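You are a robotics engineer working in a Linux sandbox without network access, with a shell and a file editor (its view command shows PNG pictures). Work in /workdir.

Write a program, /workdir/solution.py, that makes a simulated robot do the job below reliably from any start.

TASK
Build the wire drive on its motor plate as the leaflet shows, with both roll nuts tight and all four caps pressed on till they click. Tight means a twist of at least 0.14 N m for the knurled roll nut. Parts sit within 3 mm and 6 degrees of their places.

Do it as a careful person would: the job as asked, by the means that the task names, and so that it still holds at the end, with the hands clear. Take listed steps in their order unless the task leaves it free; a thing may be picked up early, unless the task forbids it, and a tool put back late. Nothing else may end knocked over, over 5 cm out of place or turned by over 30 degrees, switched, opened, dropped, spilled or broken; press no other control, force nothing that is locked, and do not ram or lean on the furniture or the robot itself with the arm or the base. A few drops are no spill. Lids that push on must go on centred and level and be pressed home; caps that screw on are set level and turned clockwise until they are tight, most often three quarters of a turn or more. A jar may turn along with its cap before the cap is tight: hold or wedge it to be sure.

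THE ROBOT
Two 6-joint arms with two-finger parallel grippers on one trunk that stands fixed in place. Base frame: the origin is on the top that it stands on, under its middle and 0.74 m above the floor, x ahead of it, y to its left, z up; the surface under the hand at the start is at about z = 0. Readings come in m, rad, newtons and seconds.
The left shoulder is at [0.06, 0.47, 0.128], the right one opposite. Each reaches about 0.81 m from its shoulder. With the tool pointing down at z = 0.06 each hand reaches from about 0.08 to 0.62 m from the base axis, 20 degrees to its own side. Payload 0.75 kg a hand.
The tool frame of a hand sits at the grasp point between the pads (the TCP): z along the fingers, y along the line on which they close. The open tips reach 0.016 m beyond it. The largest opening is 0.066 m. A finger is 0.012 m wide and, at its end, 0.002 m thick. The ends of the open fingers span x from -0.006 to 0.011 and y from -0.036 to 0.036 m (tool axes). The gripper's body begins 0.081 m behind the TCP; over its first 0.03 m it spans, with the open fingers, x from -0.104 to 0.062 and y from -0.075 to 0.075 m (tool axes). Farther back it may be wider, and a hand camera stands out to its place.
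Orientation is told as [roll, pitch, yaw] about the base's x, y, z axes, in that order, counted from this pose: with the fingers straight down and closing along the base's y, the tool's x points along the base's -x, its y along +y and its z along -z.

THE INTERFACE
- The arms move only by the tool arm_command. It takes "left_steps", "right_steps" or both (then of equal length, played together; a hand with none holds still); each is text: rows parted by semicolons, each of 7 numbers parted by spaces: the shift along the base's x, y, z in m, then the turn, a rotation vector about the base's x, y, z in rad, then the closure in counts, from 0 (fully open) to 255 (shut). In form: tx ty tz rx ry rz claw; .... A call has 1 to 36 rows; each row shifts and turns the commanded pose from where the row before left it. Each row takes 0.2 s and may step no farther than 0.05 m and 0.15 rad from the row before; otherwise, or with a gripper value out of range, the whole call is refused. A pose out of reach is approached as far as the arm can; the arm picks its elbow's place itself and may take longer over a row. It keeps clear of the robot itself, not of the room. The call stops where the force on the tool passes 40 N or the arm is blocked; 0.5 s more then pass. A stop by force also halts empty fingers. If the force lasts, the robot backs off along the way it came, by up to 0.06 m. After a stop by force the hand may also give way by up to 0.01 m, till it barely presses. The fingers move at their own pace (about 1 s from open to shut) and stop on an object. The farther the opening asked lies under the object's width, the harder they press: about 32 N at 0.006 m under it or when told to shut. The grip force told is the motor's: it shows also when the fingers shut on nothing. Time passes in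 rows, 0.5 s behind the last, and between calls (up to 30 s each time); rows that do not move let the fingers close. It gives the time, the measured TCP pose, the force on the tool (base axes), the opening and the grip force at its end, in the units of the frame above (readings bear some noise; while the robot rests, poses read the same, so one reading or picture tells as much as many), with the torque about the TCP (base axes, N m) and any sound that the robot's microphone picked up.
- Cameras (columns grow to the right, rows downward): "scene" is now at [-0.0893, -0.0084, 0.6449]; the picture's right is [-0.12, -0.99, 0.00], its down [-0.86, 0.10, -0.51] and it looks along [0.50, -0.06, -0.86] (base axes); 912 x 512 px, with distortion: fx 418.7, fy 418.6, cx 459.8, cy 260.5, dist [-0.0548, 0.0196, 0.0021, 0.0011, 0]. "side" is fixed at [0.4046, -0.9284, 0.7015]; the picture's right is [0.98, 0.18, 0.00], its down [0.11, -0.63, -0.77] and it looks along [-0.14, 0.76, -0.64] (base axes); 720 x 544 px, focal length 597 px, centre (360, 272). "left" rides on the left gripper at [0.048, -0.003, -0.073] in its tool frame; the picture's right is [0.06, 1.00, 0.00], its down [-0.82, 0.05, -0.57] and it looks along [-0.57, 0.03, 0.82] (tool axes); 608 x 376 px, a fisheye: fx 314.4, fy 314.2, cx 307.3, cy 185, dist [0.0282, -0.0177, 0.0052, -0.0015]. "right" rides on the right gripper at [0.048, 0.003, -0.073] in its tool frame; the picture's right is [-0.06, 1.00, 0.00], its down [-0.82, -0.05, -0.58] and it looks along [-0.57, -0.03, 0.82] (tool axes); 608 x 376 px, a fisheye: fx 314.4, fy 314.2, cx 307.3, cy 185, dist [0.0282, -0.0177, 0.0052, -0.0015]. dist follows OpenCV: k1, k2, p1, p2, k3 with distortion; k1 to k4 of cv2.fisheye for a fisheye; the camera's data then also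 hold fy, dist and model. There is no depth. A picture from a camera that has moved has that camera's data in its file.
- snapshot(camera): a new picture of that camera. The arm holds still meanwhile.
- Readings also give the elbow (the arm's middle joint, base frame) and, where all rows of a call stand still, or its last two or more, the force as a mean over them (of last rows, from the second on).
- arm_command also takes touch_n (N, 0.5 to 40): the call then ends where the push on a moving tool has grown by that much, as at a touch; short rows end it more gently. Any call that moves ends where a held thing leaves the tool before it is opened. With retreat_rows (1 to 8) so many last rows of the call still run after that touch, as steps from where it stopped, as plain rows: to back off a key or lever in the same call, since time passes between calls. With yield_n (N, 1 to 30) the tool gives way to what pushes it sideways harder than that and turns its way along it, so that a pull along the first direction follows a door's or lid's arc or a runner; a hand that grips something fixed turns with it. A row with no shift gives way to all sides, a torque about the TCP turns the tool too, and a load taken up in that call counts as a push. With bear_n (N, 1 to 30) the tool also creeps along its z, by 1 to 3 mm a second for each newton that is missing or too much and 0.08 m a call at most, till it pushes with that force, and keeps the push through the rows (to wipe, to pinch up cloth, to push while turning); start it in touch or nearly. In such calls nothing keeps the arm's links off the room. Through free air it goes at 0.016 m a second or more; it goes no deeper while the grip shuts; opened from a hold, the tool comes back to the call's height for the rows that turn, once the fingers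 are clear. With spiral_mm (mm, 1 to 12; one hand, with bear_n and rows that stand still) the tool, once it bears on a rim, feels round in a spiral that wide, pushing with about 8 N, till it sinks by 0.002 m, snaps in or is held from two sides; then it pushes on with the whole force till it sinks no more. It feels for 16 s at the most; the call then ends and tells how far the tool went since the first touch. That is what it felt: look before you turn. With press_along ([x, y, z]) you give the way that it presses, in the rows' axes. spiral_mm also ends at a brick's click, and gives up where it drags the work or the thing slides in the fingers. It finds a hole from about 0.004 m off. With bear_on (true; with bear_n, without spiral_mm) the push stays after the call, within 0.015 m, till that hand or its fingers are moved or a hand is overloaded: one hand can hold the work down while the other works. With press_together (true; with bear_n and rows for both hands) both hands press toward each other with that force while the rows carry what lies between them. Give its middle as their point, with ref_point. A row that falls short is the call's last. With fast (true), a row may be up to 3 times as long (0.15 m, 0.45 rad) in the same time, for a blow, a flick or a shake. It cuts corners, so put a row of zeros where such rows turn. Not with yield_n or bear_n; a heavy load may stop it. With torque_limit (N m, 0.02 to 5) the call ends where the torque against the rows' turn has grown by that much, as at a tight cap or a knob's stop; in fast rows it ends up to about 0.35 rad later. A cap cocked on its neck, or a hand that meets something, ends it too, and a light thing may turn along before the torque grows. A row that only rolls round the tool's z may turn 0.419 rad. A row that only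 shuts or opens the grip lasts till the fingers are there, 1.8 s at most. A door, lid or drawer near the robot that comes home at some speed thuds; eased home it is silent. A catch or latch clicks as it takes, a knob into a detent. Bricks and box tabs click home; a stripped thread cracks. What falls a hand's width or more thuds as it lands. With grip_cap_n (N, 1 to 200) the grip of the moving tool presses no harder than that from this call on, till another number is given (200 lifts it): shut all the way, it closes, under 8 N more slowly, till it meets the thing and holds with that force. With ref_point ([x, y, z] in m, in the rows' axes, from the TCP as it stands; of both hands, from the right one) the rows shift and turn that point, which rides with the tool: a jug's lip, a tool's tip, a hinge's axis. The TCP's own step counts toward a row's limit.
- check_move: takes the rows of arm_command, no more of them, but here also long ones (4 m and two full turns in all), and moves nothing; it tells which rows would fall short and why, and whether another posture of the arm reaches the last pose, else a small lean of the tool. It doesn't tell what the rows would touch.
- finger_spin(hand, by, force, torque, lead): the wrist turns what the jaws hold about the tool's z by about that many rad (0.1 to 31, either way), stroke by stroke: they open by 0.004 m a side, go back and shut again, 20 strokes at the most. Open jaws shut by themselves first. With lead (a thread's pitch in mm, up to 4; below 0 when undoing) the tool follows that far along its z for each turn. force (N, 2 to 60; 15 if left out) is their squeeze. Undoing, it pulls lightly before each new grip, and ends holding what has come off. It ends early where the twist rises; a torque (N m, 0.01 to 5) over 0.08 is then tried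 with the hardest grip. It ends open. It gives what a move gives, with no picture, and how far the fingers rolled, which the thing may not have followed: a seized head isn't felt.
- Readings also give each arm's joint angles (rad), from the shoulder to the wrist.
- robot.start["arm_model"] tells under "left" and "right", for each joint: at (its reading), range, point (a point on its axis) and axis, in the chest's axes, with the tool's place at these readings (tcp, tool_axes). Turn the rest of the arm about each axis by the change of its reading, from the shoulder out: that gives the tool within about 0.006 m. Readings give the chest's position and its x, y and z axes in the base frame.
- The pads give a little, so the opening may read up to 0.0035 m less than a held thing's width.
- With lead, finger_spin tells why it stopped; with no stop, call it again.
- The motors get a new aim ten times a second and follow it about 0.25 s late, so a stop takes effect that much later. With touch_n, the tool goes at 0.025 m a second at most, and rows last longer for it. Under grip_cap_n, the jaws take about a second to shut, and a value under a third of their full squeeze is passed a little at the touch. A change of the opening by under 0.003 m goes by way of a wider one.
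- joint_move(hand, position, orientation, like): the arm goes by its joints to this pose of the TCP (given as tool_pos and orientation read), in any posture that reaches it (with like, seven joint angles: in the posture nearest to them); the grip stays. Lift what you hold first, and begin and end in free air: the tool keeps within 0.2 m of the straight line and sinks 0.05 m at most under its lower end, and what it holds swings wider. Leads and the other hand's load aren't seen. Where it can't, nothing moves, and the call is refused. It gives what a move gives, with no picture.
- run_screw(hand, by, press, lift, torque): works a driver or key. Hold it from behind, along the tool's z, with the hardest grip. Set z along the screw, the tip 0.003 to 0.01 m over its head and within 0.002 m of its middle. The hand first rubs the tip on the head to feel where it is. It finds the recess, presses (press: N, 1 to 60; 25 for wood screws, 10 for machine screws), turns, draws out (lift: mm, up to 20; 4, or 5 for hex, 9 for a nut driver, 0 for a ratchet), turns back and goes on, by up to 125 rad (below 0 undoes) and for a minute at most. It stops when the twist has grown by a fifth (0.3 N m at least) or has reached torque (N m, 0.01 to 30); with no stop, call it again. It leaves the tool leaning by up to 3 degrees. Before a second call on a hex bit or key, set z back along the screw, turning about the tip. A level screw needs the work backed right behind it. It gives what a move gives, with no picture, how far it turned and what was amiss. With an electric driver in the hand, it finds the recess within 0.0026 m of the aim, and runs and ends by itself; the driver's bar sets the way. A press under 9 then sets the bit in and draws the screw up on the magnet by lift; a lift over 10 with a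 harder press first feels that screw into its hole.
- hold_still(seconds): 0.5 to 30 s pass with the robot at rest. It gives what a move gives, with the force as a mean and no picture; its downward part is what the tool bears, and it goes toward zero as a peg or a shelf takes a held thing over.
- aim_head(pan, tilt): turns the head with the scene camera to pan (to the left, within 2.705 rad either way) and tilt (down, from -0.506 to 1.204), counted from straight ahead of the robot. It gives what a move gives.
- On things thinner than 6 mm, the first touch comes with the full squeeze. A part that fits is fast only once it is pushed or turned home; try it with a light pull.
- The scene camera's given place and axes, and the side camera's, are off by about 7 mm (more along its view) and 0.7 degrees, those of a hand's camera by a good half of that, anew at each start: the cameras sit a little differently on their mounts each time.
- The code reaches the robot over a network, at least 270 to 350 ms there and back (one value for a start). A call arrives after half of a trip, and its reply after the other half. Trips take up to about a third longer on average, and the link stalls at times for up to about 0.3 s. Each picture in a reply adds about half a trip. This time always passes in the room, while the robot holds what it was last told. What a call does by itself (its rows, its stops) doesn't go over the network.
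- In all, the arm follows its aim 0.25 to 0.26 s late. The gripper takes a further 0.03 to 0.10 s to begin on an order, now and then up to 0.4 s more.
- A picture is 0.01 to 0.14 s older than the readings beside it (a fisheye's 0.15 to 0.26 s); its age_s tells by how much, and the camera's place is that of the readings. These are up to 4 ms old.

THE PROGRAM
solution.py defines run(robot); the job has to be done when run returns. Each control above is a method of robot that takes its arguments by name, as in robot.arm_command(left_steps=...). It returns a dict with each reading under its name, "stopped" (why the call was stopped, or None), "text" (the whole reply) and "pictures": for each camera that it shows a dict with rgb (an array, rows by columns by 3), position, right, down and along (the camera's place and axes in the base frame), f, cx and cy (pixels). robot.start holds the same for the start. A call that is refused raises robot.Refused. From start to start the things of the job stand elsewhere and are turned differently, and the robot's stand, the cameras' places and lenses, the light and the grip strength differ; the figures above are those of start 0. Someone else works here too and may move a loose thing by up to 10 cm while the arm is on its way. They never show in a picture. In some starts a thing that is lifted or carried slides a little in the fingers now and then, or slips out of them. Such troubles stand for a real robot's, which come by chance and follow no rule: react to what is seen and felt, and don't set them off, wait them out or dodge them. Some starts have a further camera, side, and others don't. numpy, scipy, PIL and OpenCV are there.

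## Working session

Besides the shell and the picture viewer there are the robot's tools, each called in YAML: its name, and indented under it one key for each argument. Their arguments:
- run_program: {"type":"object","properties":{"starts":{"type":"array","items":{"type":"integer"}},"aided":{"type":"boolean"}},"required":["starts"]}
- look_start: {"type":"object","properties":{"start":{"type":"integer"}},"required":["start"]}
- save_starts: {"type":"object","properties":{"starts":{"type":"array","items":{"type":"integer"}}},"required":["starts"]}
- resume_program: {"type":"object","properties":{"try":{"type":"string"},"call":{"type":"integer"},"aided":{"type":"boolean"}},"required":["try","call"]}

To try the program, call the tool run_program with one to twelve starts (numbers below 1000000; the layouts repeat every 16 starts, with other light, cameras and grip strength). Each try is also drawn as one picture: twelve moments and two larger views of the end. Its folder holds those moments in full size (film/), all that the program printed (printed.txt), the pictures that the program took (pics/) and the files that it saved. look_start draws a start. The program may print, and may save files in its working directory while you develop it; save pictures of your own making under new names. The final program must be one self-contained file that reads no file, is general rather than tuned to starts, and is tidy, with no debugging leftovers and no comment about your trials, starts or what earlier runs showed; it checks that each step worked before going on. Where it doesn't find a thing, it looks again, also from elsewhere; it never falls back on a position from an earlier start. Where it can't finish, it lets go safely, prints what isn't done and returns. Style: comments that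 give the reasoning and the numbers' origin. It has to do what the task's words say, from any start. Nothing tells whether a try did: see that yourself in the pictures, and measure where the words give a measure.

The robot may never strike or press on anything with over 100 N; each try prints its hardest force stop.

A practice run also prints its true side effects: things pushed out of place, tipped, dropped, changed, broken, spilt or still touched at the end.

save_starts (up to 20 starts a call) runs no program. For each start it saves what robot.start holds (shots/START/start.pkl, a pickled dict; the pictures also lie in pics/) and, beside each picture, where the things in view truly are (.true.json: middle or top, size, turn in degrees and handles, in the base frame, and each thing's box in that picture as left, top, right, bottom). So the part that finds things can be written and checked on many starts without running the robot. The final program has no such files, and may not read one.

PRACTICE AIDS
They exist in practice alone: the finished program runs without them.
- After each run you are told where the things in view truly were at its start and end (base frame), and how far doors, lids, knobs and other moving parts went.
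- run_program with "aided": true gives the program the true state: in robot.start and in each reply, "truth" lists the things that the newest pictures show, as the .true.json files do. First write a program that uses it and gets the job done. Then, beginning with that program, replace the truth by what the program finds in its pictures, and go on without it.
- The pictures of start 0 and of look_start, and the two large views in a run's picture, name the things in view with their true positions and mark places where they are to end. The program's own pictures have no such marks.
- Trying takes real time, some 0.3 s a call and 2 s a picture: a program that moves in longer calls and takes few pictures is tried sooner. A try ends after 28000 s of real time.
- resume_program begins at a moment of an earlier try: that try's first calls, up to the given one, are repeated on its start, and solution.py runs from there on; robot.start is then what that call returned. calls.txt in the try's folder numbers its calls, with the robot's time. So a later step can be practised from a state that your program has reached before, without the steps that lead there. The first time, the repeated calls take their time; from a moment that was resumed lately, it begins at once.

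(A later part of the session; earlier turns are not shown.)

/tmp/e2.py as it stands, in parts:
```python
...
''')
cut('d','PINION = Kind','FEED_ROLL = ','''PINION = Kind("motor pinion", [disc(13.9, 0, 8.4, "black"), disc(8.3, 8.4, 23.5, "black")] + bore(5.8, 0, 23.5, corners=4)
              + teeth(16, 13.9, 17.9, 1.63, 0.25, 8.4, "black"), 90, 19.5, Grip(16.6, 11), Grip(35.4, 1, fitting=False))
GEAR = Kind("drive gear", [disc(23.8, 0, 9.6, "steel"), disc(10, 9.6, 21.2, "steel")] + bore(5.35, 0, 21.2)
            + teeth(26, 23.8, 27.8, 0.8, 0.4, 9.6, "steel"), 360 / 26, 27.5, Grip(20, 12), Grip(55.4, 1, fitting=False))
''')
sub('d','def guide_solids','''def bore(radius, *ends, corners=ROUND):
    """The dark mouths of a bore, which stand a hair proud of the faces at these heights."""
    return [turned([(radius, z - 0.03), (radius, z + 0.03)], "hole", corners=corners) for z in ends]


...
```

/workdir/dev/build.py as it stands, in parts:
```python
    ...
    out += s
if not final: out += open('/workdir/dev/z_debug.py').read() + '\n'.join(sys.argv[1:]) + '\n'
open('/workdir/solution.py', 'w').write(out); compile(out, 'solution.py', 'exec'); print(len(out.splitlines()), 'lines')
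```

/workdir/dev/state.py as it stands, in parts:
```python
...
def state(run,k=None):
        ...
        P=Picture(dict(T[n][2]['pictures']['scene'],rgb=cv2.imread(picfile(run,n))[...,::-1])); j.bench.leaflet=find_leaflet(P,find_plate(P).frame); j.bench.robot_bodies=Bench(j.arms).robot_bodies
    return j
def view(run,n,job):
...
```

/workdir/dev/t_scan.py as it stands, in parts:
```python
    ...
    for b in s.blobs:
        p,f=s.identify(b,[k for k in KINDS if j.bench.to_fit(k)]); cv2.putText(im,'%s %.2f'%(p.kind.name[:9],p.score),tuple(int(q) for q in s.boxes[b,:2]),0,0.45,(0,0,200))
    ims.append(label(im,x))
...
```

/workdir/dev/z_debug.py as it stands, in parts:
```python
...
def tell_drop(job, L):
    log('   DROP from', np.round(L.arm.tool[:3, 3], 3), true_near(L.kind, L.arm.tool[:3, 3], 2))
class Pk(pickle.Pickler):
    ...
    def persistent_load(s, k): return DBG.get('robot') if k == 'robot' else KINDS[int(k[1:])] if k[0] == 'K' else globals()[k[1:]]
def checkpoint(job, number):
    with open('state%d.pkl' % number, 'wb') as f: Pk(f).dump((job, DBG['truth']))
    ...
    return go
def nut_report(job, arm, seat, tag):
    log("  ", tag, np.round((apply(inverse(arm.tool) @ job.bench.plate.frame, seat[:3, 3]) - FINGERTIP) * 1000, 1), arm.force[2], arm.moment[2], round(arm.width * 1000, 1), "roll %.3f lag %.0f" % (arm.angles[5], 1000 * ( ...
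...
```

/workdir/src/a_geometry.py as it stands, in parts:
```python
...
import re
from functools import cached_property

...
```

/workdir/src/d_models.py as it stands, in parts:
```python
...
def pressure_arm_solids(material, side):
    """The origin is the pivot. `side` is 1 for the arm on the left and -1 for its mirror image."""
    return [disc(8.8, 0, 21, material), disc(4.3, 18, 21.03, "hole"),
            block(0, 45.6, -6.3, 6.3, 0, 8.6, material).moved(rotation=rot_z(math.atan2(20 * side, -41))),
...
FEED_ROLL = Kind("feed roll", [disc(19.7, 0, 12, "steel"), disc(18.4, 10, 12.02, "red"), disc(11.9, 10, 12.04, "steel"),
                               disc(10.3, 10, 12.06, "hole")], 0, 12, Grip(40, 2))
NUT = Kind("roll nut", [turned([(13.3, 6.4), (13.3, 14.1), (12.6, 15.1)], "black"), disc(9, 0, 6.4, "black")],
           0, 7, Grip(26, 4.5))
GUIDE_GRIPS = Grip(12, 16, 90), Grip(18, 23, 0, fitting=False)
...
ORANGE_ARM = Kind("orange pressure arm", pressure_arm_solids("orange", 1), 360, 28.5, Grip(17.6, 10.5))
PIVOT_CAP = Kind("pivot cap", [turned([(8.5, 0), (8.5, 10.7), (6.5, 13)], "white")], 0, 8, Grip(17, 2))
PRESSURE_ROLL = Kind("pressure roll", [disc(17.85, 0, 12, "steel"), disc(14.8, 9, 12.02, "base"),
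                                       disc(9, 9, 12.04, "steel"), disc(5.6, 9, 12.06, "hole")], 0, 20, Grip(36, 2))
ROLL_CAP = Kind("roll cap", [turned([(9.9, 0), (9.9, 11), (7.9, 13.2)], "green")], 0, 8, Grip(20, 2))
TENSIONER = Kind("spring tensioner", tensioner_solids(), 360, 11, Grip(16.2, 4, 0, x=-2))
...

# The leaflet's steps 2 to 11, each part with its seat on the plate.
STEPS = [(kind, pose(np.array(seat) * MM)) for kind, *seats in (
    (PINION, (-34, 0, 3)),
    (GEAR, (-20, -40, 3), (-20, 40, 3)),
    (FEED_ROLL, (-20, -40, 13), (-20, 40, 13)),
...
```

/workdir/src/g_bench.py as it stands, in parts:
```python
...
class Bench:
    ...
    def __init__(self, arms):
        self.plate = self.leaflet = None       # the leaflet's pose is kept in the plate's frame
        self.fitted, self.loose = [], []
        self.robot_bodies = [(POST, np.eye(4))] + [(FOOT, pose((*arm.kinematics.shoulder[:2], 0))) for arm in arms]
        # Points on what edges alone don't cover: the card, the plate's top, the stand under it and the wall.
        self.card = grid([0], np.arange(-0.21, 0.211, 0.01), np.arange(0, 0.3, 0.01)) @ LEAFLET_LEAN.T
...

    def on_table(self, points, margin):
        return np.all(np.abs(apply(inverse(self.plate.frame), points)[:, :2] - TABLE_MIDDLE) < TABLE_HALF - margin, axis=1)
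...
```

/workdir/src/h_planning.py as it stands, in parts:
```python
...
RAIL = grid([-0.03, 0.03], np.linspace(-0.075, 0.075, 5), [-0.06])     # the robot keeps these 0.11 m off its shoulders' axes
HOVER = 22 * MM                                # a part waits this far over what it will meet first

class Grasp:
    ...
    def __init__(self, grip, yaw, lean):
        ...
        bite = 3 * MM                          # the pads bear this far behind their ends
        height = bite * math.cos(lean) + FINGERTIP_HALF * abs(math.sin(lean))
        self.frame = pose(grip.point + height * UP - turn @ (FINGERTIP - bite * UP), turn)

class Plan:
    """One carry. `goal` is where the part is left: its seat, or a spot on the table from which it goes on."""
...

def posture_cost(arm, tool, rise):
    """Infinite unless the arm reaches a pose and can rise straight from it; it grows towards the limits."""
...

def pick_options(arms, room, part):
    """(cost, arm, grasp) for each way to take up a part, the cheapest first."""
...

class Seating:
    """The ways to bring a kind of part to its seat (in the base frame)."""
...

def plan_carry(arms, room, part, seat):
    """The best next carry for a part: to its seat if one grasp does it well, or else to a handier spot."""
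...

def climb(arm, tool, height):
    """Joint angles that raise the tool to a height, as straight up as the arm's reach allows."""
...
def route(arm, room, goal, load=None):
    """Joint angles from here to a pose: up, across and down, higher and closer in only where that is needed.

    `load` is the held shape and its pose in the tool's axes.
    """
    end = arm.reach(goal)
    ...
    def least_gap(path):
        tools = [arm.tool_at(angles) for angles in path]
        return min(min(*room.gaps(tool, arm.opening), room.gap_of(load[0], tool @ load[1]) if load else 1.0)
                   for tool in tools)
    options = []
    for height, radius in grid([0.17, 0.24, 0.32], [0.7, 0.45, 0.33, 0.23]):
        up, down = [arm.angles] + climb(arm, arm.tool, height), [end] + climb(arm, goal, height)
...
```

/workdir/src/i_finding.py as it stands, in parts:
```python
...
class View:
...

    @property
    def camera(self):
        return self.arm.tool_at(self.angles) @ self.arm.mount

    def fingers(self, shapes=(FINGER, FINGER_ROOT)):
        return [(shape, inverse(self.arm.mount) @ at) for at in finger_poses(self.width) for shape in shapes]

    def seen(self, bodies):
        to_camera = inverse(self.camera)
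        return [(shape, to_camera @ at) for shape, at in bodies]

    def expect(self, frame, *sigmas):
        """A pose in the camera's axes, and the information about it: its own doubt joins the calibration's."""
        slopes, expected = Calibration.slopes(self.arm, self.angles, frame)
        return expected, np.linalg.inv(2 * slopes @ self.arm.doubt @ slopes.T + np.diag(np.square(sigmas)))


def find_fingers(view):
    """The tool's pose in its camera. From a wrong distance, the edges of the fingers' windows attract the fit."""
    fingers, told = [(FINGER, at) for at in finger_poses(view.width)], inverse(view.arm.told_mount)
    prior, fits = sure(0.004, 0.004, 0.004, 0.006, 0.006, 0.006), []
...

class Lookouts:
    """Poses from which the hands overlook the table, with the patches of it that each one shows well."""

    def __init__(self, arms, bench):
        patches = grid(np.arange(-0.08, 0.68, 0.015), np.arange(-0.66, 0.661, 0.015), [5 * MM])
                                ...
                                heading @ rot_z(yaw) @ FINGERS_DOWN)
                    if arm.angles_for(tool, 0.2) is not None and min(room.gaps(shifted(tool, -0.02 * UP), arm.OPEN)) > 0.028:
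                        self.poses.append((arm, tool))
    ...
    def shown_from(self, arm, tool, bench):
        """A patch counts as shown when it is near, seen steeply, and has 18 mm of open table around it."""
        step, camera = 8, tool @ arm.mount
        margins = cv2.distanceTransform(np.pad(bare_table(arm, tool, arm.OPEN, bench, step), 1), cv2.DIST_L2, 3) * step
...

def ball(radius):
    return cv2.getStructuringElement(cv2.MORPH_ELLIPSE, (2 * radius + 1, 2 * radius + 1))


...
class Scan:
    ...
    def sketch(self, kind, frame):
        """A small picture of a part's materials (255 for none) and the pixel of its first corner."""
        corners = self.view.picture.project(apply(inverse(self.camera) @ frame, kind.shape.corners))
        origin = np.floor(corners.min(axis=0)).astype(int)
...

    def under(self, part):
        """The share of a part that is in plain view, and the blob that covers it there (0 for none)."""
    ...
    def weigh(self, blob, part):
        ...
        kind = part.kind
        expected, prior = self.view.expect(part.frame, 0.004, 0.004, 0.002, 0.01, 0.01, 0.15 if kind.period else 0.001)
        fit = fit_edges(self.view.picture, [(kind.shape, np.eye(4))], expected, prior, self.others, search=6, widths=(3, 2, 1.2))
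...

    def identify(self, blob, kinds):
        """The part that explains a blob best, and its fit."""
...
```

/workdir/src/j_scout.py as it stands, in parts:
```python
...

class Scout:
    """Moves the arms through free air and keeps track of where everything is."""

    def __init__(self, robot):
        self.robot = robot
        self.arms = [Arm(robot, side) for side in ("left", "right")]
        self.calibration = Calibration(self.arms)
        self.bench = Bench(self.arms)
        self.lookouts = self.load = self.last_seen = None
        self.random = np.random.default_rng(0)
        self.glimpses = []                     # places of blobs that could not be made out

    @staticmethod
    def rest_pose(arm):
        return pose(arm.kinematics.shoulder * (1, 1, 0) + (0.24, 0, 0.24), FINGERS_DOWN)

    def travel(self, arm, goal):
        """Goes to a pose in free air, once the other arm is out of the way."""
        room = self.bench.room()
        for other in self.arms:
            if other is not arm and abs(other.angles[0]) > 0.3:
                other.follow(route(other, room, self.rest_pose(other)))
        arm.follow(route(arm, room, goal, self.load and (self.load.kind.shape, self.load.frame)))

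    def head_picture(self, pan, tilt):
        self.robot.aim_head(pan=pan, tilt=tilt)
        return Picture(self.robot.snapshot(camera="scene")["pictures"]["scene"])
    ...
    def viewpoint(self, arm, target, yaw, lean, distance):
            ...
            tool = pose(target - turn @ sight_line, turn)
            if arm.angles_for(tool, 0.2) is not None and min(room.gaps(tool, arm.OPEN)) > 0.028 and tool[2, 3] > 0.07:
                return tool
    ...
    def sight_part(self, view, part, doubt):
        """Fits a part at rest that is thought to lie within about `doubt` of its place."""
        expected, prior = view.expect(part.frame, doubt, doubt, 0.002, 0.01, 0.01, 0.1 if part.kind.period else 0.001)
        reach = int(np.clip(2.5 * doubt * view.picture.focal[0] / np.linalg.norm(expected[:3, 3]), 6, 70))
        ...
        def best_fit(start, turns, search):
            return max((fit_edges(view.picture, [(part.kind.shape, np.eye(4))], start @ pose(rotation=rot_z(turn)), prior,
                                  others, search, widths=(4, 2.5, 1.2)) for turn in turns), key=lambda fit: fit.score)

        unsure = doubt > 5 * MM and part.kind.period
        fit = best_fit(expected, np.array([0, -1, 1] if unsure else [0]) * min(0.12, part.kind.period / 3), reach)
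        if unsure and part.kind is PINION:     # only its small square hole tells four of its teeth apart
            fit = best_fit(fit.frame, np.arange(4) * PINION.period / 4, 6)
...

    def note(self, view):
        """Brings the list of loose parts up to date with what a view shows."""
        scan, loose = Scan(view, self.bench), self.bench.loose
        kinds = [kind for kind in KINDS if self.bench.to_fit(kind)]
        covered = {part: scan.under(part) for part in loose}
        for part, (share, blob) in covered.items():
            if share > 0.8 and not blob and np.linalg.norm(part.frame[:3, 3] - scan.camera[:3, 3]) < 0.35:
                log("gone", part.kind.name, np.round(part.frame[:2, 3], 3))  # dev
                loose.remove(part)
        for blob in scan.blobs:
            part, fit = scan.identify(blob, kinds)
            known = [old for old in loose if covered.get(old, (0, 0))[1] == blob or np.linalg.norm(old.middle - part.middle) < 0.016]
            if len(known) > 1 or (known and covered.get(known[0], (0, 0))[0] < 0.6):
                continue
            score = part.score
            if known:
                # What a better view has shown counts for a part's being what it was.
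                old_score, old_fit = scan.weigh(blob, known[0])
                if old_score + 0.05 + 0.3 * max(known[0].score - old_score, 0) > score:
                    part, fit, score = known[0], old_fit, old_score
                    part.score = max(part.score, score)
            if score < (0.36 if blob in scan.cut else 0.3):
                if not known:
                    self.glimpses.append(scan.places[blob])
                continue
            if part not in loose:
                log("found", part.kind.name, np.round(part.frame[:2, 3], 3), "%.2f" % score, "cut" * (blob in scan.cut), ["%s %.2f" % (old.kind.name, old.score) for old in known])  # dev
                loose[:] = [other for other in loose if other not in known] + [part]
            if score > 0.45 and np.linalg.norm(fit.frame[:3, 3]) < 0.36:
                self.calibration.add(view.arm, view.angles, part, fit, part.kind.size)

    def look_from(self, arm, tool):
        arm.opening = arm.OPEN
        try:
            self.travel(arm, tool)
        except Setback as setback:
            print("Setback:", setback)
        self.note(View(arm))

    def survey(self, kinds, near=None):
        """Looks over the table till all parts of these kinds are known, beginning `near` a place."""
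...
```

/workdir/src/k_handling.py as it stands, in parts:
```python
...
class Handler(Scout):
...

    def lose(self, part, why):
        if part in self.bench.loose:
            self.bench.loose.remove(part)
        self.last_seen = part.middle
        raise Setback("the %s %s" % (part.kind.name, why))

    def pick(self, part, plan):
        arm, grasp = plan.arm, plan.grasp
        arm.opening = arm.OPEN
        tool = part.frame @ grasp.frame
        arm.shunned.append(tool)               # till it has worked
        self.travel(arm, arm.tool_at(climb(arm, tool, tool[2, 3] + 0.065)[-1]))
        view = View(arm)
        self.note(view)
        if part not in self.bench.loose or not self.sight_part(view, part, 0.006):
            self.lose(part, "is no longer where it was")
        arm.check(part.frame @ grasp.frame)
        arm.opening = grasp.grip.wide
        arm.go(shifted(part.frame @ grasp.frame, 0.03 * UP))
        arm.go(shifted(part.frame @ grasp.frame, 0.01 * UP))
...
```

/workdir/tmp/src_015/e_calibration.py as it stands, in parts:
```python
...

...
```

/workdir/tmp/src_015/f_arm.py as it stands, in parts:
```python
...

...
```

```bash
cd /workdir/dev; python3 - <<'E'
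s=open('/tmp/e2.py').read()
s=s.replace('''def bore(radius, *ends, corners=ROUND):
    """The dark mouths of a bore, which stand a hair proud of the faces at these heights."""
    return [turned([(radius, z - 0.03), (radius, z + 0.03)], "hole", corners=corners) for z in ends]
''','''def bore(radius, top=None, corners=ROUND):
    """A bore's dark mouths, as plugs that stand a hair proud of the underside and, if it goes through, of the top."""
    plugs = [(-0.03, 1.2)] + ([(top - 1.2, top + 0.03)] if top else [])
    return [turned([(radius, low), (radius, high)], "hole", corners=corners) for low, high in plugs]
''').replace('bore(5.8, 0, 23.5','bore(5.8, 23.5').replace('bore(5.35, 0, 21.2','bore(5.35, 21.2')
exec(s)
sub('d','''    return [disc(8.8, 0, 21, material), disc(4.3, 18, 21.03, "hole"),''','''    return [disc(8.8, 0, 21, material), *bore(4.3, 21),''')
sub('d','0, 12, Grip(40, 2))','0, 12, Grip(40, 2), reversible=True)')
sub('d','0, 20, Grip(36, 2))','0, 20, Grip(36, 2),\n                     reversible=True)')
sub('d','x=-2))','x=-2), reversible=True)')
sub('d','''disc(9, 0, 6.4, "black")],
           0, 7,''','''disc(9, 0, 6.4, "black")]
           + bore(5.0), 0, 7,''')
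sub('d','"white")], 0, 8','"white")] + bore(4.3), 0, 8')
sub('d','"green")], 0, 8','"green")] + bore(5.3), 0, 8')
# ---- things
sub('e','''    def move_to(self''','''    @property
    def tilt(self):
        return angle_between(self.frame[2, :3], UP)

    @property
    def period(self):
        return self.kind.period if math.sin(self.tilt) < 0.1 else 2 * math.pi

    def move_to(self''')
# ---- arm
sub('f','''class Arm:''','''class Failure(Exception):
    """The job can't go on."""


def persevere(attempts, action, *arguments):
    """Tries an action till it ends without a setback."""
    for _ in range(attempts):
        try:
            return action(*arguments)
        except Setback as setback:
            print("Setback:", setback)
    raise Failure("%d attempts in a row went wrong" % attempts)


class Arm:''')
# ---- finding
cut('i','    def expect(self','\n\ndef find_fingers','''    def expect(self, frame, *sigmas):
        """A pose in the camera's axes, and the information about it: its doubt (base axes) joins the calibration's."""
        slopes, expected = Calibration.slopes(self.arm, self.angles, frame)
        spread = np.kron(np.eye(2), frame[:3, :3].T) * sigmas
        return expected, np.linalg.inv(2 * slopes @ self.arm.doubt @ slopes.T + spread @ spread.T)
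''')
cut('i','class Lookouts:','    def __init__(self, arms, bench)','''def open_around(arm, tool, bench, points):
    """How much open table the hand's camera would show around each point, and how far off the point is."""
    step = 8
    margins = cv2.distanceTransform(np.pad(bare_table(arm, tool, arm.OPEN, bench, step), 1), cv2.DIST_L2, 3) * step
    points = apply(inverse(tool @ arm.mount), points)
    distance = np.linalg.norm(points, axis=1)
    pixels = (arm.lens.project(points) / step + 0.5).astype(np.float32)
    margin = cv2.remap(margins, pixels[None], None, cv2.INTER_LINEAR)[0] - step / 2
    return margin * distance / arm.lens.focal[0], distance


class Lookouts:
    """Poses from which the hands overlook the table, with the patches of it that each one shows well."""

''')
cut('i','        step, camera = 8, tool @ arm.mount','\n\ndef ball','''        margin, distance = open_around(arm, tool, bench, self.patches)
        return (margin > 18 * MM) & (distance < min(0.34, 1.5 * (tool @ arm.mount)[2, 3]))
''')
cut('i','        corners = self.view.picture.project(apply(inverse(self.camera) @ frame, kind.shape.corners))','    def under','''        seen = inverse(self.camera) @ frame
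        corners = self.view.picture.project(apply(seen, kind.shape.corners))
        origin = np.floor(corners.min(axis=0)).astype(int)
        sketch = np.full(np.ceil(corners.max(axis=0) - origin).astype(int)[::-1] + 1, 255, np.uint8)
        solids = kind.shape.solids
        outlines = np.split(np.rint(corners - origin).astype(np.int32), np.cumsum([len(solid.corners) for solid in solids]))
        for i in np.argsort(-np.linalg.norm(apply(seen, [solid.centre for solid in solids]), axis=1)):
            cv2.fillConvexPoly(sketch, cv2.convexHull(outlines[i]), solids[i].material)
        return sketch, origin

''')
sub('i','0.15 if kind.period else 0.001)','0.15 if part.period else 0.001)')
cut('i','    def identify(self',None,'''    def identify(self, blob, models):
        """The part that explains a blob best, and its fit. `models` are parts as they might lie, at the origin."""
        guesses = []
        for model in models:
            for yaw in np.arange(0, model.period or 0.01, min(model.period / 3, 15 * DEG) or 1):
                frame = pose(self.places[blob] * (1, 1, 0), rot_z(yaw)) @ model.frame
                score, frame = self.likeness(blob, model.kind, frame, 4 + self.boxes[blob, 2:4].max() // 3)
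                guesses.append((Thing(model.kind, frame, score), model))
        fits, tried = {}, []
        for guess, model in sorted(guesses, key=lambda pair: -pair[0].score):
            if tried.count(model) < 3 and len(tried) < 7 + 2 * sum(other.tilt > 0.1 for other in models):
                tried.append(model)
                guess.score, fits[guess] = self.weigh(blob, guess)
        best = max(fits, key=lambda guess: guess.score)
        best.move_to(self.camera @ fits[best].frame)
        return best, fits[best]
''')
sub('g','''        self.fitted, self.loose = [], []
''','''        self.fitted, self.loose = [], []
        self.strays = {}                       # where a part of each kind was last, if one has gone astray
''')
sub('g','''    def on_table(''','''    def miss(self, part):
        self.strays[part.kind] = part.middle * (1, 1, 0)
        if part in self.loose:
            self.loose.remove(part)

    def wanted(self):
        """The parts that are still to be fitted, in each way that they may lie. Only strays can have toppled."""
        return [Thing(kind, lie) for kind in KINDS if self.to_fit(kind)
                for lie in (kind.lies if kind in self.strays else [kind.resting(np.eye(3))])]

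    def on_table(''')
# ---- scout
cut('j','class Scout:','    def head_picture','''class Scout:
    """Moves the arms through free air and keeps track of where everything is."""

    def __init__(self, robot):
        self.robot = robot
        self.arms = [Arm(robot, side) for side in ("left", "right")]
        self.calibration = Calibration(self.arms)
        self.bench = Bench(self.arms)
        self.lookouts = self.load = None
        self.random = np.random.default_rng(0)                 # so that a second look is from elsewhere
        self.glimpses = []                     # places of blobs that could not be made out

    @staticmethod
    def rest_pose(arm):
        return pose(arm.kinematics.shoulder * (1, 1, 0) + (0.24, 0, 0.24), FINGERS_DOWN)

    def park(self, arm):
        if abs(arm.angles[0]) > 0.3:
            arm.follow(route(arm, self.bench.room(), self.rest_pose(arm)))

    def travel(self, arm, goal):
        """Goes to a pose in free air, once the other arm is out of the way."""
        self.park(self.arms[arm is self.arms[0]])
        arm.follow(route(arm, self.bench.room(), goal, self.load))

''')
sub('j','if arm.angles_for(tool, 0.2) is not None and min(room.gaps(tool, arm.OPEN)) > 0.028 and tool[2, 3] > 0.07:','if tool[2, 3] > 0.07 and at_ease(arm, room, tool):')
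sub('i','if arm.angles_for(tool, 0.2) is not None and min(room.gaps(shifted(tool, -0.02 * UP), arm.OPEN)) > 0.028:','if at_ease(arm, room, tool) and at_ease(arm, room, shifted(tool, -0.02 * UP)):')
sub('j','0.1 if part.kind.period else 0.001)','0.1 if part.period else 0.001)')
sub('j','start @ pose(rotation=rot_z(turn)), prior,\n                                  others, search,','start @ pose(rotation=rot(turn * part.frame[2, :3])),\n                                  prior, others, search,')
sub('j','doubt > 5 * MM and part.kind.period','doubt > 5 * MM and part.period'); sub('j','part.kind.period / 3','part.period / 3')
sub('j','if unsure and part.kind is PINION: ','if unsure and part.period == PINION.period: ')
cut('j','    def note(self',None,'''    def note(self, view):
        """Brings the list of loose parts up to date with what a view shows."""
        scan, loose = Scan(view, self.bench), self.bench.loose
        covered = {part: scan.under(part) for part in loose}
        for part, (share, blob) in covered.items():
            near = np.linalg.norm(part.middle - scan.camera[:3, 3]) < 0.35
            # A dark part may merge with its shadow and leave no blob, but its edges still show.
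            if near and share > 0.8 and not blob and scan.weigh(blob, part)[1].score < 0.4:
                log("gone", part.kind.name, np.round(part.frame[:2, 3], 3))  # dev
                self.bench.miss(part)
        for blob in scan.blobs:
            part, fit = scan.identify(blob, self.bench.wanted())
            known = [old for old in loose if covered.get(old, (0, 0))[1] == blob or np.linalg.norm(old.middle - part.middle) < 0.016]
            if len(known) > 1 or (known and covered.get(known[0], (0, 0))[0] < 0.6):
                continue
            score = part.score
            if known:
                # What a better view has shown counts for a part's being what it was.
                old_score, old_fit = scan.weigh(blob, known[0])
                if old_score + 0.05 + 0.3 * max(known[0].score - old_score, 0) > score:
                    part, fit, score = known[0], old_fit, old_score
                    part.score = max(part.score, score)
                elif old_fit.score > 0.5 and np.linalg.norm(known[0].middle - part.middle) > 0.03:
                    known = []                 # two parts that overlap in this view
            if score < (0.36 if blob in scan.cut else 0.3):
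                if not known:
                    self.glimpses.append(scan.places[blob])
                continue
            if part not in loose:
                log("found", part.kind.name, np.round(part.frame[:2, 3], 3), "%.2f" % score, "cut" * (blob in scan.cut), "TILT %.0f" % (part.tilt / DEG) * int(part.tilt > 0.1), ["%s %.2f" % (old.kind.name, old.score) for old in known])  # dev
                loose[:] = [other for other in loose if other not in known] + [part]
            if score > 0.45 and np.linalg.norm(fit.frame[:3, 3]) < 0.36:
                self.calibration.add(view.arm, view.angles, part, fit, part.kind.size)

    def look_from(self, arm, tool):
        arm.opening = arm.OPEN
        try:
            self.travel(arm, tool)
        except Setback as setback:
            print("Setback:", setback)
        self.note(View(arm))

    def look_at(self, place, distance):
        """Looks at a place on the table from a side where little is in the way."""
        options = [(arm, self.viewpoint(arm, place, yaw, (0, 0), distance)) for arm in self.arms for yaw in range(-2, 3)]
        options = [(arm, tool) for arm, tool in options if tool is not None]
        if options:
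            merits = [min(open_around(arm, tool, self.bench, [place])[0][0], 0.03) - 0.03 * tool[2, 2]
                      - 0.03 * np.linalg.norm((tool - arm.tool)[:3, 3]) + self.random.uniform(0, 0.005) for arm, tool in options]
            self.look_from(*options[np.argmax(merits)])
            log("glimpse", np.round(place, 3), len(self.bench.loose))  # dev

    def search(self, last_places):
        """Goes through the steps of a search: where parts were last, the whole table, and then unclear blobs."""
        poses, shown = self.lookouts.poses, self.lookouts.shown
        unseen, arm = np.ones(shown.shape[1]), None
        self.glimpses = []
        for place in last_places:
            yield self.look_at(place, 0.25)
            for glimpse in [glimpse for glimpse in self.glimpses if np.linalg.norm(glimpse - place) < 0.1]:
                yield self.look_at(glimpse, 0.18)
            unseen += 100 * np.exp(-np.sum(np.square((self.lookouts.patches - place) / 0.09), axis=1))
        while (shown @ unseen).max() > 3:
            efforts = [1 + 3 * (other is not arm) + 0.2 * np.abs(other.kinematics.solve(tool) - other.angles).max()
                       for other, tool in poses]
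            best = np.argmax(shown @ unseen / efforts * self.random.uniform(1, 1.2, len(poses)))
            arm, tool = poses[best]
            unseen[shown[best]] = 0
            yield self.look_from(arm, tool)
            log("survey", arm.side, len(self.bench.loose))  # dev
        visited = []
        for place in self.glimpses[::-1]:
            if all(np.linalg.norm(other - place) > 0.03 for other in visited + [part.middle for part in self.bench.loose]):
                visited.append(place)
                yield self.look_at(place, 0.18)

    def survey(self, kinds):
        """Searches till all parts of these kinds are known. False if they are not by the end."""
        def done():
            return all(len(self.bench.lying(kind)) >= self.bench.to_fit(kind) for kind in kinds)

        return done() or any(done() for _ in self.search([self.bench.strays[kind] for kind in kinds if kind in self.bench.strays]))
''')
E
sed -i 's/s.identify(b,\[k for k in KINDS if j.bench.to_fit(k)\])/s.identify(b,j.bench.wanted())/' t_scan.py; sed -i 's/^    return j$/    j.bench.__dict__.setdefault("strays",{}); return j/' state.py
```

```text
(no output)
```

```bash
cd /workdir/dev; python3 - <<'E'
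from ed import *
sub('a','from functools','from collections import namedtuple\nfrom functools')
sub('h','bite * math.cos(lean) +','bite * abs(math.cos(lean)) +')
cut('h','class Plan:','def posture_cost','''# A way to take a part up: the fingers come down at `opening` and stay at least `least` from all else.
Pick = namedtuple("Pick", "cost arm grasp opening least")
# One carry. `goal` is where the part is left: its seat if `final`, or else a spot on the table from which it goes on.
Plan = namedtuple("Plan", "cost pick goal final")


def lean_of(tool):
    return angle_between(tool[:3, 2], -UP)


def finger_height(tool, opening):
    return min(apply(tool @ at, FINGER.corners)[:, 2].min() for at in finger_poses(opening))


''')
cut('h','def pick_options','class Seating','''def at_ease(arm, room, tool):
    """Whether the open hand has ample room at a pose, and the arm is well within its limits."""
    return posture_cost(arm, tool, 0.0) < 3 and min(room.gaps(tool, arm.OPEN)) > 0.028


def grasps_of(part):
    """The grasps from above that keep the fingers off the table and off the rest of the part."""
    itself = Room(apply(part.frame, part.kind.shape.cloud))
    for grip in part.kind.grips:
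        for yaw, lean in grid(grip.yaws, np.arange(-180, 180, 10) * DEG):
            grasp = Grasp(grip, yaw, lean)
            tool = part.frame @ grasp.frame
            if lean_of(tool) < 56 * DEG:
                lift = max(0.0, 2.2 * MM - finger_height(tool, grip.wide))
                tool = shifted(tool, lift * UP)
                grasp.frame = inverse(part.frame) @ tool
                if lift < 3 * MM and all(crowding_cost(itself, tool, opening, -1 * MM) < math.inf
                                         for opening in np.linspace(grip.width + 2 * MM, grip.wide, 3)):
                    yield grasp


def pick_options(arms, room, part):
    """The ways to take up a part, the cheapest first. Only where there is no other may the fingers brush past things."""
    room, options = room.around(part.frame[:3, 3]), []
    reachable = [(posture_cost(arm, part.frame @ grasp.frame, 0.035), arm, grasp) for grasp in grasps_of(part) for arm in arms]
    for least in (2 * MM, 0.5 * MM, -2 * MM):
        for cost, arm, grasp in reachable:
            tool, opening = part.frame @ grasp.frame, grasp.grip.wide if least > 1 * MM else grasp.grip.loose
            if cost < math.inf:
                cost += crowding_cost(room, tool, opening, least) + lean_of(tool) / (20 * DEG) + 1.5 * (not grasp.grip.fitting)
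            if cost < math.inf:
                options.append(Pick(cost + 5 * (2 - least / MM), arm, grasp, opening, least))
        if any(option.cost < 8 for option in options):
            break
    return sorted(options, key=lambda option: option.cost)


''')
cut('h','def plan_carry','def climb','''def best_release(kind, grip, tool):
    """The cost and pose for letting go of a part on the table, where `tool` is the hand's pose in its frame.

    If the hand can't lean far enough to stand it upright, it is left to topple to as near upright as may be.
    """
    turns = np.array([np.eye(3)] + [rot_y(lean) @ FINGERS_DOWN @ tool[:3, :3].T for lean in np.arange(-55, 56, 5) * DEG])
    options = [(math.inf, np.eye(4))]
    for turn, end in zip(turns, kind.toppled(turns[:, 2])):
        lie, tilt = kind.resting(turn), angle_between(end, UP)
        hand = lie @ tool
        if lean_of(hand) < 56 * DEG and finger_height(hand, grip.wide) > 1 * MM and apply(hand, HAND.corners)[:, 2].min() > 6 * MM:
            fall = angle_between(turn[2], end)
            options.append((10 * (tilt > 0.1) + tilt / (20 * DEG) + fall / (12 * DEG) + lean_of(hand) / (30 * DEG), lie))
    return min(options, key=lambda option: option[0])


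def find_spot(arm, room, kind, grip, tool, near):
    """A pose on the table, near a place and handy for the arm, in which to leave a part. None if there is none."""
    lie = best_release(kind, grip, tool)[1]
    spots, costs = free_spots(room, kind.shape.radius * (2 - max(lie[2, 2], 0)))
    reach = np.linalg.norm(spots - arm.kinematics.shoulder[:2], axis=1)
    costs = costs + 5 * np.linalg.norm(spots - near[:2], axis=1) + np.interp(reach, [0.18, 0.3, 0.45, 0.6], [4, 0, 0, 4])
    options = [(math.inf, None)]
    for i in np.argsort(costs)[:200:8]:
        for yaw in np.arange(0, 360, 30) * DEG:
            goal = pose((*spots[i], 0), rot_z(yaw)) @ lie
            cost = costs[i] + posture_cost(arm, goal @ tool, 0.035)
            if cost < min(option[0] for option in options):
                options.append((cost + crowding_cost(room, goal @ tool, grip.wide, 4 * MM), goal))
    return min(options, key=lambda option: option[0])[1]


def plan_righting(room, part, picks):
    """The carry that brings a toppled part nearest to upright."""
    costs = [pick.cost + best_release(part.kind, pick.grasp.grip, pick.grasp.frame)[0] for pick in picks]
    for i in np.argsort(costs)[:20]:
        goal = find_spot(picks[i].arm, room, part.kind, picks[i].grasp.grip, picks[i].grasp.frame, part.middle)
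        if goal is not None:
            return Plan(costs[i], picks[i], goal, False)
    raise Setback("no way found to stand the %s up" % part.kind.name)


def plan_carry(arms, room, part, seat):
    """The best next carry for a part: to its seat if one grasp does it well, or else to a handier spot."""
    picks = pick_options(arms, room, part)
    if not picks:
        raise Setback("no hand can get at the " + part.kind.name)
    if part.tilt > 0.1:
        return plan_righting(room, part, picks)
    seating, best = Seating(room, part.kind, seat), Plan(math.inf, None, None, False)
    for pick in picks:
        if pick.cost < best.cost:
            more, goal = seating.best(pick.arm, pick.grasp)
            if pick.cost + more < best.cost:
                best = Plan(pick.cost + more, pick, goal, True)

    # From a free spot, the arm that reaches the seat best can take the part upright and at any yaw.
    grip = part.kind.grips[0]
    onward = {arm: min(seating.best(arm, Grasp(grip, yaw, 0.0))[0] for yaw in grip.yaws) + 2.0 for arm in arms}
    if picks[0].cost + min(onward.values()) < best.cost:
        spots, costs = free_spots(room, np.linalg.norm((part.kind.shape.corners - grip.point)[:, :2], axis=1).max())
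        reaches = {arm: np.linalg.norm(spots - arm.kinematics.shoulder[:2], axis=1) for arm in arms}
        costs = costs + 3 * np.linalg.norm(spots - part.frame[:2, 3], axis=1) + 3 * np.linalg.norm(spots - seat[:2, 3], axis=1)
        costs = costs + np.min([onward[arm] + np.interp(reach, [0.18, 0.28, 0.52, 0.575, 0.58], [3, 0, 0, 1, 50])
                                for arm, reach in reaches.items()], axis=0)
        for giver in arms:
            handy = np.argsort(costs + np.interp(reaches[giver], [0.18, 0.28, 0.52, 0.575, 0.66], [3, 0, 0, 1, 6]))[:12]
            for pick in [pick for pick in picks if pick.arm is giver][:12]:
                for i, yaw in ((i, yaw) for i in handy for yaw in np.arange(0, 360, 30) * DEG):
                    if pick.cost + costs[i] >= best.cost:
                        continue
                    goal = pose((*spots[i], 0), rot_z(yaw))
                    total = pick.cost + costs[i] + posture_cost(giver, goal @ pick.grasp.frame, 0.035)
                    if total < best.cost:
                        total += crowding_cost(room, goal @ pick.grasp.frame, pick.grasp.grip.wide, 4 * MM)
                    if total < best.cost:
                        best = Plan(total, pick, goal, False)
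    if best.pick is None:
        raise Setback("no way found to bring the %s to its seat" % part.kind.name)
    return best


''')
sub('h','''higher and closer in only where that is needed.

    `load` is the held shape and its pose in the tool's axes.
    """''','''higher and closer in only where that is needed."""''')
sub('h','room.gap_of(load[0], tool @ load[1])','room.gap_of(load.kind.shape, tool @ load.frame)')
cut('h','    for height, radius in grid([0.17','        corners = ','''    low = [(0.085, 0.7)] if load else []       # a part that is carried low can't fall far
    for height, radius in low + list(grid([0.17, 0.24, 0.32], [0.7, 0.45, 0.33, 0.23])):
        up = [arm.angles] + climb(arm, arm.tool, height)
        down = [end] + climb(arm, goal, max(height, min(0.17, goal[2, 3] + 0.02)))
''')
# ---- handling
cut('k','    def lose(self','        tool, bias = part.frame','''    def lose(self, part, why):
        self.bench.miss(part)
        raise Setback("the %s %s" % (part.kind.name, why))

    def approach(self, part, pick):
        """Brings the open fingers down around a part, with two looks at it on the way."""
        arm, grasp = pick.arm, pick.grasp
        arm.opening = arm.OPEN
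        tool = part.frame @ grasp.frame
        rise = 0.065 + 0.03 * min(tool[2, 0], 0)               # a hand that leans on its camera's side sees less far down
        self.travel(arm, arm.tool_at(climb(arm, tool, tool[2, 3] + rise)[-1]))
        view = View(arm)
        self.note(view)
        if part not in self.bench.loose:
            raise Setback("the %s no longer lies as it did" % part.kind.name)
        if not self.sight_part(view, part, 0.006):
            self.lose(part, "is not where it seemed to be")
        if crowding_cost(self.bench.room(but=part), part.frame @ grasp.frame, pick.opening, pick.least - 1.5 * MM) == math.inf:
            raise Setback("there is less room around the %s than it seemed" % part.kind.name)
        arm.opening = pick.opening
        arm.check(part.frame @ grasp.frame)
        arm.go(shifted(part.frame @ grasp.frame, 0.03 * UP))
        arm.go(shifted(part.frame @ grasp.frame, 0.01 * UP))
        if not self.sight_part(View(arm), part, 0.002):
            self.lose(part, "is not between the fingers")
''')
cut('k','''        arm.set_opening(0.0)
        held = inverse''',None,'''
    def take_up(self, part, pick):
        arm, grip = pick.arm, pick.grasp.grip
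        arm.shunned.append(part.frame @ pick.grasp.frame)      # till it has worked
        self.approach(part, pick)
        try:
            arm.set_opening(0.0)
            log("  gripped", round(arm.width * 1000, 1), "off", np.round(step_between(part.frame @ pick.grasp.frame, arm.tool) * 1000, 1), arm.force)  # dev
            if not -4.5 * MM < arm.width - grip.width < 2.5 * MM:              # the pads give by up to 3.5 mm
                self.lose(part, "is not what the fingers closed on")
        except Setback:
            arm.set_opening(pick.opening)
            raise
        held = inverse(arm.tool) @ part.frame
        held[1, 3] -= apply(held, grip.point)[1]               # the fingers have centred it
        self.bench.loose.remove(part)
        self.load = Load(arm, part.kind, grip, held)
        view = View(arm)
        self.load.settle(view, view.seen(self.bench.bodies()))
        arm.shunned.pop()
        arm.go(shifted(arm.tool, 0.03 * UP))

    def let_go(self, arm, opening, ease=True):
        if ease:
            arm.relax()
        self.load = None
        arm.set_opening(opening)
        arm.go(shifted(arm.tool, CLEAR * UP))

    def set_down(self, goal):
        load = self.load
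        self.travel(load.arm, shifted(goal @ inverse(load.frame), 0.025 * UP))
        self.sight_load(View(load.arm))
        tool = goal @ inverse(load.frame)
        if min(finger_height(tool, load.grip.wide), *self.bench.room().gaps(tool, load.grip.wide)) < 0:
            raise Setback("the %s has tipped in the fingers" % load.kind.name)
        load.arm.check(tool)
        load.arm.come_down_to(shifted(tool, 4 * MM * UP))
        load.arm.lower(tool, 3 * MM)
        part = Thing(load.kind, goal, 0.5)
        part.move_to(load.place)
        self.bench.loose.append(part)
        if part.tilt > 0.01:                   # it is yet to be seen how it comes to rest
            self.bench.miss(part)
        self.let_go(load.arm, load.grip.wide)

    def empty_hands(self):
        """After a setback, sets the load down on the table, or notes where it was lost."""
        load, arm = self.load, self.load.arm
        arm.set_opening(0.0)
        if arm.width < 4 * MM:
            self.bench.miss(Thing(load.kind, load.place))
            self.load = None
            tell_drop(self, load)  # dev
            return
        if arm.tool[2, 3] < 0.16:
            arm.go(shifted(arm.tool, 0.03 * UP))               # off the pin, if it is on one
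        self.placed = None
        self.sight_load(View(arm))
        goal = find_spot(arm, self.bench.room(), load.kind, load.grip, inverse(load.frame), load.place[:3, 3])
        if goal is None:
            raise Setback("there is no room to set the %s down" % load.kind.name)
        self.set_down(goal)
''')
sub('h','''HOVER = 22 * MM ''','''CLEAR = 28 * MM                                # a hand that has let go is clear of all parts so far up
HOVER = 22 * MM ''')
sub('j','self.lookouts = self.load = None','self.lookouts = self.load = self.placed = None')
# ---- job
sub('l','''

class Job(Handler):''','''
# A part that has been brought over its seat, with the hand's pose for it and the arm's count of clicks till then.
Placed = namedtuple("Placed", "arm seat tool clicks")


class Job(Handler):''')
sub('l','''        self.sight_both()
        tipped''','''        self.placed = Placed(arm, seat, planned, arm.clicks)
        self.sight_both()
        tipped''')
sub('l','shifted(tool, 0.028 * UP)','shifted(tool, CLEAR * UP)')
cut('l','    def screw_on',None,'''    def start_thread(self, arm, seat):
        self.stroke(arm, seat, 0.0, push=2.0)
        low = arm.tool
        arm.send(arm.aims_along([arm.reach(shifted(low, 5 * MM * UP))]))       # a pull of 4 N at the most
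        nut_report(self, arm, seat, "pull")  # dev
        if (arm.tool - low)[2, 3] > 2.5 * MM:
            raise Setback("the roll nut hasn't caught its thread")

    def screw_down(self, arm, seat):
        """Turns a nut that has caught its thread till it is tight. False if it doesn't get so."""
        free = True
        for _ in range(12):                    # the thread has 5.2 turns, which is 7 strokes
            try:
                height = self.regrip(arm, seat)
                if not free and height < 1.8 * MM and self.tighten(arm):
                    return True
                free = self.stroke(arm, seat, (height - 1.8 * MM) / PITCH * 2 * math.pi)
            finally:
                self.let_go(arm, NUT.grips[0].wide)
        return False

    def press_on(self, arm, kind, seat):
        """Presses a cap that stands on its pin with the shut fingertips, ever harder till it clicks."""
        clicks = arm.clicks
        arm.set_opening(0.0)
        lowest = FINGERTIP - np.clip(8 * arm.tool[2, 0], -1, 1) * np.array([FINGERTIP_HALF, 0, 0])
        top = apply(self.bench.plate.frame @ seat, kind.shape.corners[:, 2].max() * UP)
        touching = shifted(arm.tool, top - apply(arm.tool, lowest))
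        arm.come_down_to(shifted(touching, 6 * MM * UP))
        arm.lower(touching, 3.5 * MM)
        home = arm.reach(shifted(arm.tool, -1 * MM * UP))
        for push in (6, 10, 14, 18, 22):
            if arm.clicks == clicks and (arm.tool - touching)[2, 3] > -5 * MM:
                arm.put(arm.aims_along([home], push)[0])
                log("  push", push, np.round((arm.tool - touching)[:3, 3] * 1000, 1), arm.force)  # dev
        arm.go(shifted(touching, 0.018 * UP))
        arm.set_opening(arm.OPEN)

    def carry(self, kind, seat):
        """Takes a part of a kind to its seat, or to a place on the way there."""
        if not (self.survey([kind]) or self.survey([kind]) or self.bench.lying(kind)):
            raise Failure("no %s is to be found" % kind.name)
        parts = sorted(self.bench.lying(kind), key=lambda part: -part.score)[:self.bench.to_fit(kind)]
        part = max(parts, key=lambda part: (part.frame[2, 3] > PLATE_HEIGHT, part.frame[1, 3] * seat[1, 3]))
        plan = plan_carry(self.arms, self.bench.room(but=part), part, self.bench.plate.frame @ seat)
        log("##", kind.name, np.round(part.frame[:2, 3], 3), "TILT %.0f -> %.0f" % (part.tilt / DEG, Thing(kind, plan.goal).tilt / DEG) * int(part.tilt > 0.1), plan.pick.arm.side, "cost %.1f" % plan.cost, "lean %.0f" % (plan.pick.grasp.lean / DEG), "final" if plan.final else np.round(plan.goal[:2, 3], 3), clock())  # dev
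        arm, grip, seat = plan.pick.arm, plan.pick.grasp.grip, inverse(self.bench.plate.frame) @ plan.goal
        self.take_up(part, plan.pick)
        fumble(self)  # dev
        if not plan.final:
            self.set_down(plan.goal)
        elif kind is NUT:                      # begin with the wrist turned far back, for a long first stroke
            self.insert(seat @ pose(rotation=rot_z(arm.reach(self.tool_for(seat))[5] + STROKE)))
            self.start_thread(arm, seat)
            self.let_go(arm, grip.wide)
        else:
            self.insert(seat)
            self.let_go(arm, grip.loose, ease=kind not in CAPS)                # easing off may pull enough to pop a cap

    def check_seat(self, kind, most):
        """Makes sure that the part just placed is no higher than `most` over its seat; else it is to be fetched anew."""
        arm, seat, tool, _ = self.placed
        for rise in (CLEAR, CLEAR + 0.015):
            above = shifted(tool, rise * UP)
            if np.linalg.norm((arm.tool - above)[:3, 3]) > 0.012:
                self.travel(arm, above)
            if arm.opening < arm.OPEN:
                arm.set_opening(arm.OPEN)
            height = self.sight_seat(arm, kind, seat)
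            if height is not None and height < most:
                return
        self.placed = None
        if height is None:
            self.lose(Thing(kind, self.bench.plate.frame @ seat), "is not on its seat")
        self.bench.loose.append(Thing(kind, self.bench.plate.frame @ shifted(seat, height * UP)))
        raise Setback("the %s is stuck %.0f mm over its seat" % (kind.name, height / MM))

    def build_in(self, kind, seat):
        """One step of the leaflet. After a setback, it goes on from where it had got to."""
        if self.load:
            self.empty_hands()
        for _ in range(4):                     # up to two carries to stand a part up, and one to pass it on
            if not self.placed:
                self.carry(kind, seat)
        if not self.placed:
            raise Setback("the %s hasn't got to its seat" % kind.name)
        arm, seat, _, clicks = self.placed
        self.check_seat(kind, kind.lead + 1 * MM if kind in (NUT, *CAPS) else 2.5 * MM)
        if kind is NUT and not self.screw_down(arm, seat):
            self.check_seat(kind, 4 * MM)
            raise Setback("the roll nut is not tight")
        if kind in CAPS and arm.clicks <= clicks:
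            self.press_on(arm, kind, seat)
            self.check_seat(kind, 2.5 * MM if arm.clicks > clicks else 0.7 * MM)       # unclicked, it sits 1.5 mm high
        self.bench.fitted.append((kind, seat))
        self.placed = None

    def clear_hands(self):
        if self.load:
            self.empty_hands()
        for arm in self.arms:
            self.park(arm)

    def get_ready(self):
        persevere(3, self.find_fixtures)
        for arm in self.arms:
            persevere(3, self.calibrate, arm)
        self.lookouts = Lookouts(self.arms, self.bench)
        checkpoint(self, -1)  # dev
        self.survey(KINDS)

    def build(self):
        for kind, seat in STEPS[len(self.bench.fitted):]:
            checkpoint(self, len(self.bench.fitted))  # dev
            persevere(12, self.build_in, kind, seat)


def run(robot):
    job = Job(robot)
    job = dev_job(job)  # dev
    try:
        job.get_ready()
        job.build()
    except Failure as failure:
        print("Can't finish:", failure)
        print("Not fitted:", ", ".join(kind.name for kind, _ in STEPS[len(job.bench.fitted):]))
    else:
        print("The wire drive is built: both nuts are tight and all four caps are pressed home.")
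    try:
        if job.bench.plate:
            persevere(4, job.clear_hands)
    except Failure as failure:
        print("The hands are not clear:", failure)
''')
sub('d','''STEPS = [(kind, pose(np.array(seat) * MM)) for kind, *seats in (
    (PINION, (-34, 0, 3)),
    (GEAR, (-20, -40, 3), (-20, 40, 3)),''','''STEPS = [(kind, seat_at(*seat)) for kind, *seats in (
    (PINION, (-34, 0, 3)),
    (GEAR, (-20, -40, 3, 3.5), (-20, 40, 3, -3.5)),            # so turned, their teeth pass between the pinion's''')
sub('d','''# The leaflet's steps''','''
def seat_at(x, y, z, yaw=0.0):
    return pose(np.array([x, y, z]) * MM, rot_z(yaw * DEG))


# The leaflet's steps''')
cut('/workdir/dev/z_debug.py','def checkpoint','def nut_report','''RESUME = None; STOP = 99; FUMBLE = {}
def checkpoint(job, number):
    with open('state%d.pkl' % number, 'wb') as f: Pk(f).dump((job, DBG['truth']))
    log('checkpoint', number)
    if number >= STOP: raise Failure('dev stop')
def dev_job(job):
    if RESUME:
        DBG['robot'] = job.robot; job, DBG['truth'] = Upk(open('/workdir/runs/%s/state%d.pkl' % RESUME, 'rb')).load(); Job.get_ready = lambda s: None
    return job
def fumble(job):
    "dev test of the recovery: let the part fall from a leaning hand"
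    k = len(job.bench.fitted)
    if k not in FUMBLE: return
    lean, height = FUMBLE.pop(k); L = job.load; arm = L.arm; room = job.bench.room()
    spots, costs = free_spots(room, 0.05); costs += 30 * np.abs(np.linalg.norm(spots - arm.kinematics.shoulder[:2], axis=1) - 0.38)
    for i in np.argsort(costs):
        for yaw in np.arange(0, 6.3, 0.26):
            tool = pose((*spots[i], height), rot_z(yaw) @ rot(np.array(lean) * DEG) @ FINGERS_DOWN)
            if posture_cost(arm, tool, 0.03) < 3 and min(room.gaps(tool, arm.OPEN)) > 0.012:
                job.travel(arm, tool); arm.set_opening(arm.OPEN); job.robot.hold_still(seconds=1); job.load = None; job.bench.miss(Thing(L.kind, L.place)); job.travel(arm, job.rest_pose(arm)); raise Setback("FUMBLE")
''')
sub('/workdir/dev/z_debug.py',''', true_near(L.kind, L.arm.tool[:3, 3], 2))''',''', L.kind.name)''')
E
cd ..; python3 dev/build.py && python3 dev/lint.py | tail -30
```

```text
2370 lines
unused ['persistent_id', 'persistent_load']
self.? []
long [1207, 1212, 1265, 1317, 1478, 1498, 1532, 1562, 1565, 1612, 1754, 1780, 1816, 1849, 1939, 2071, 2094, 2109]
```

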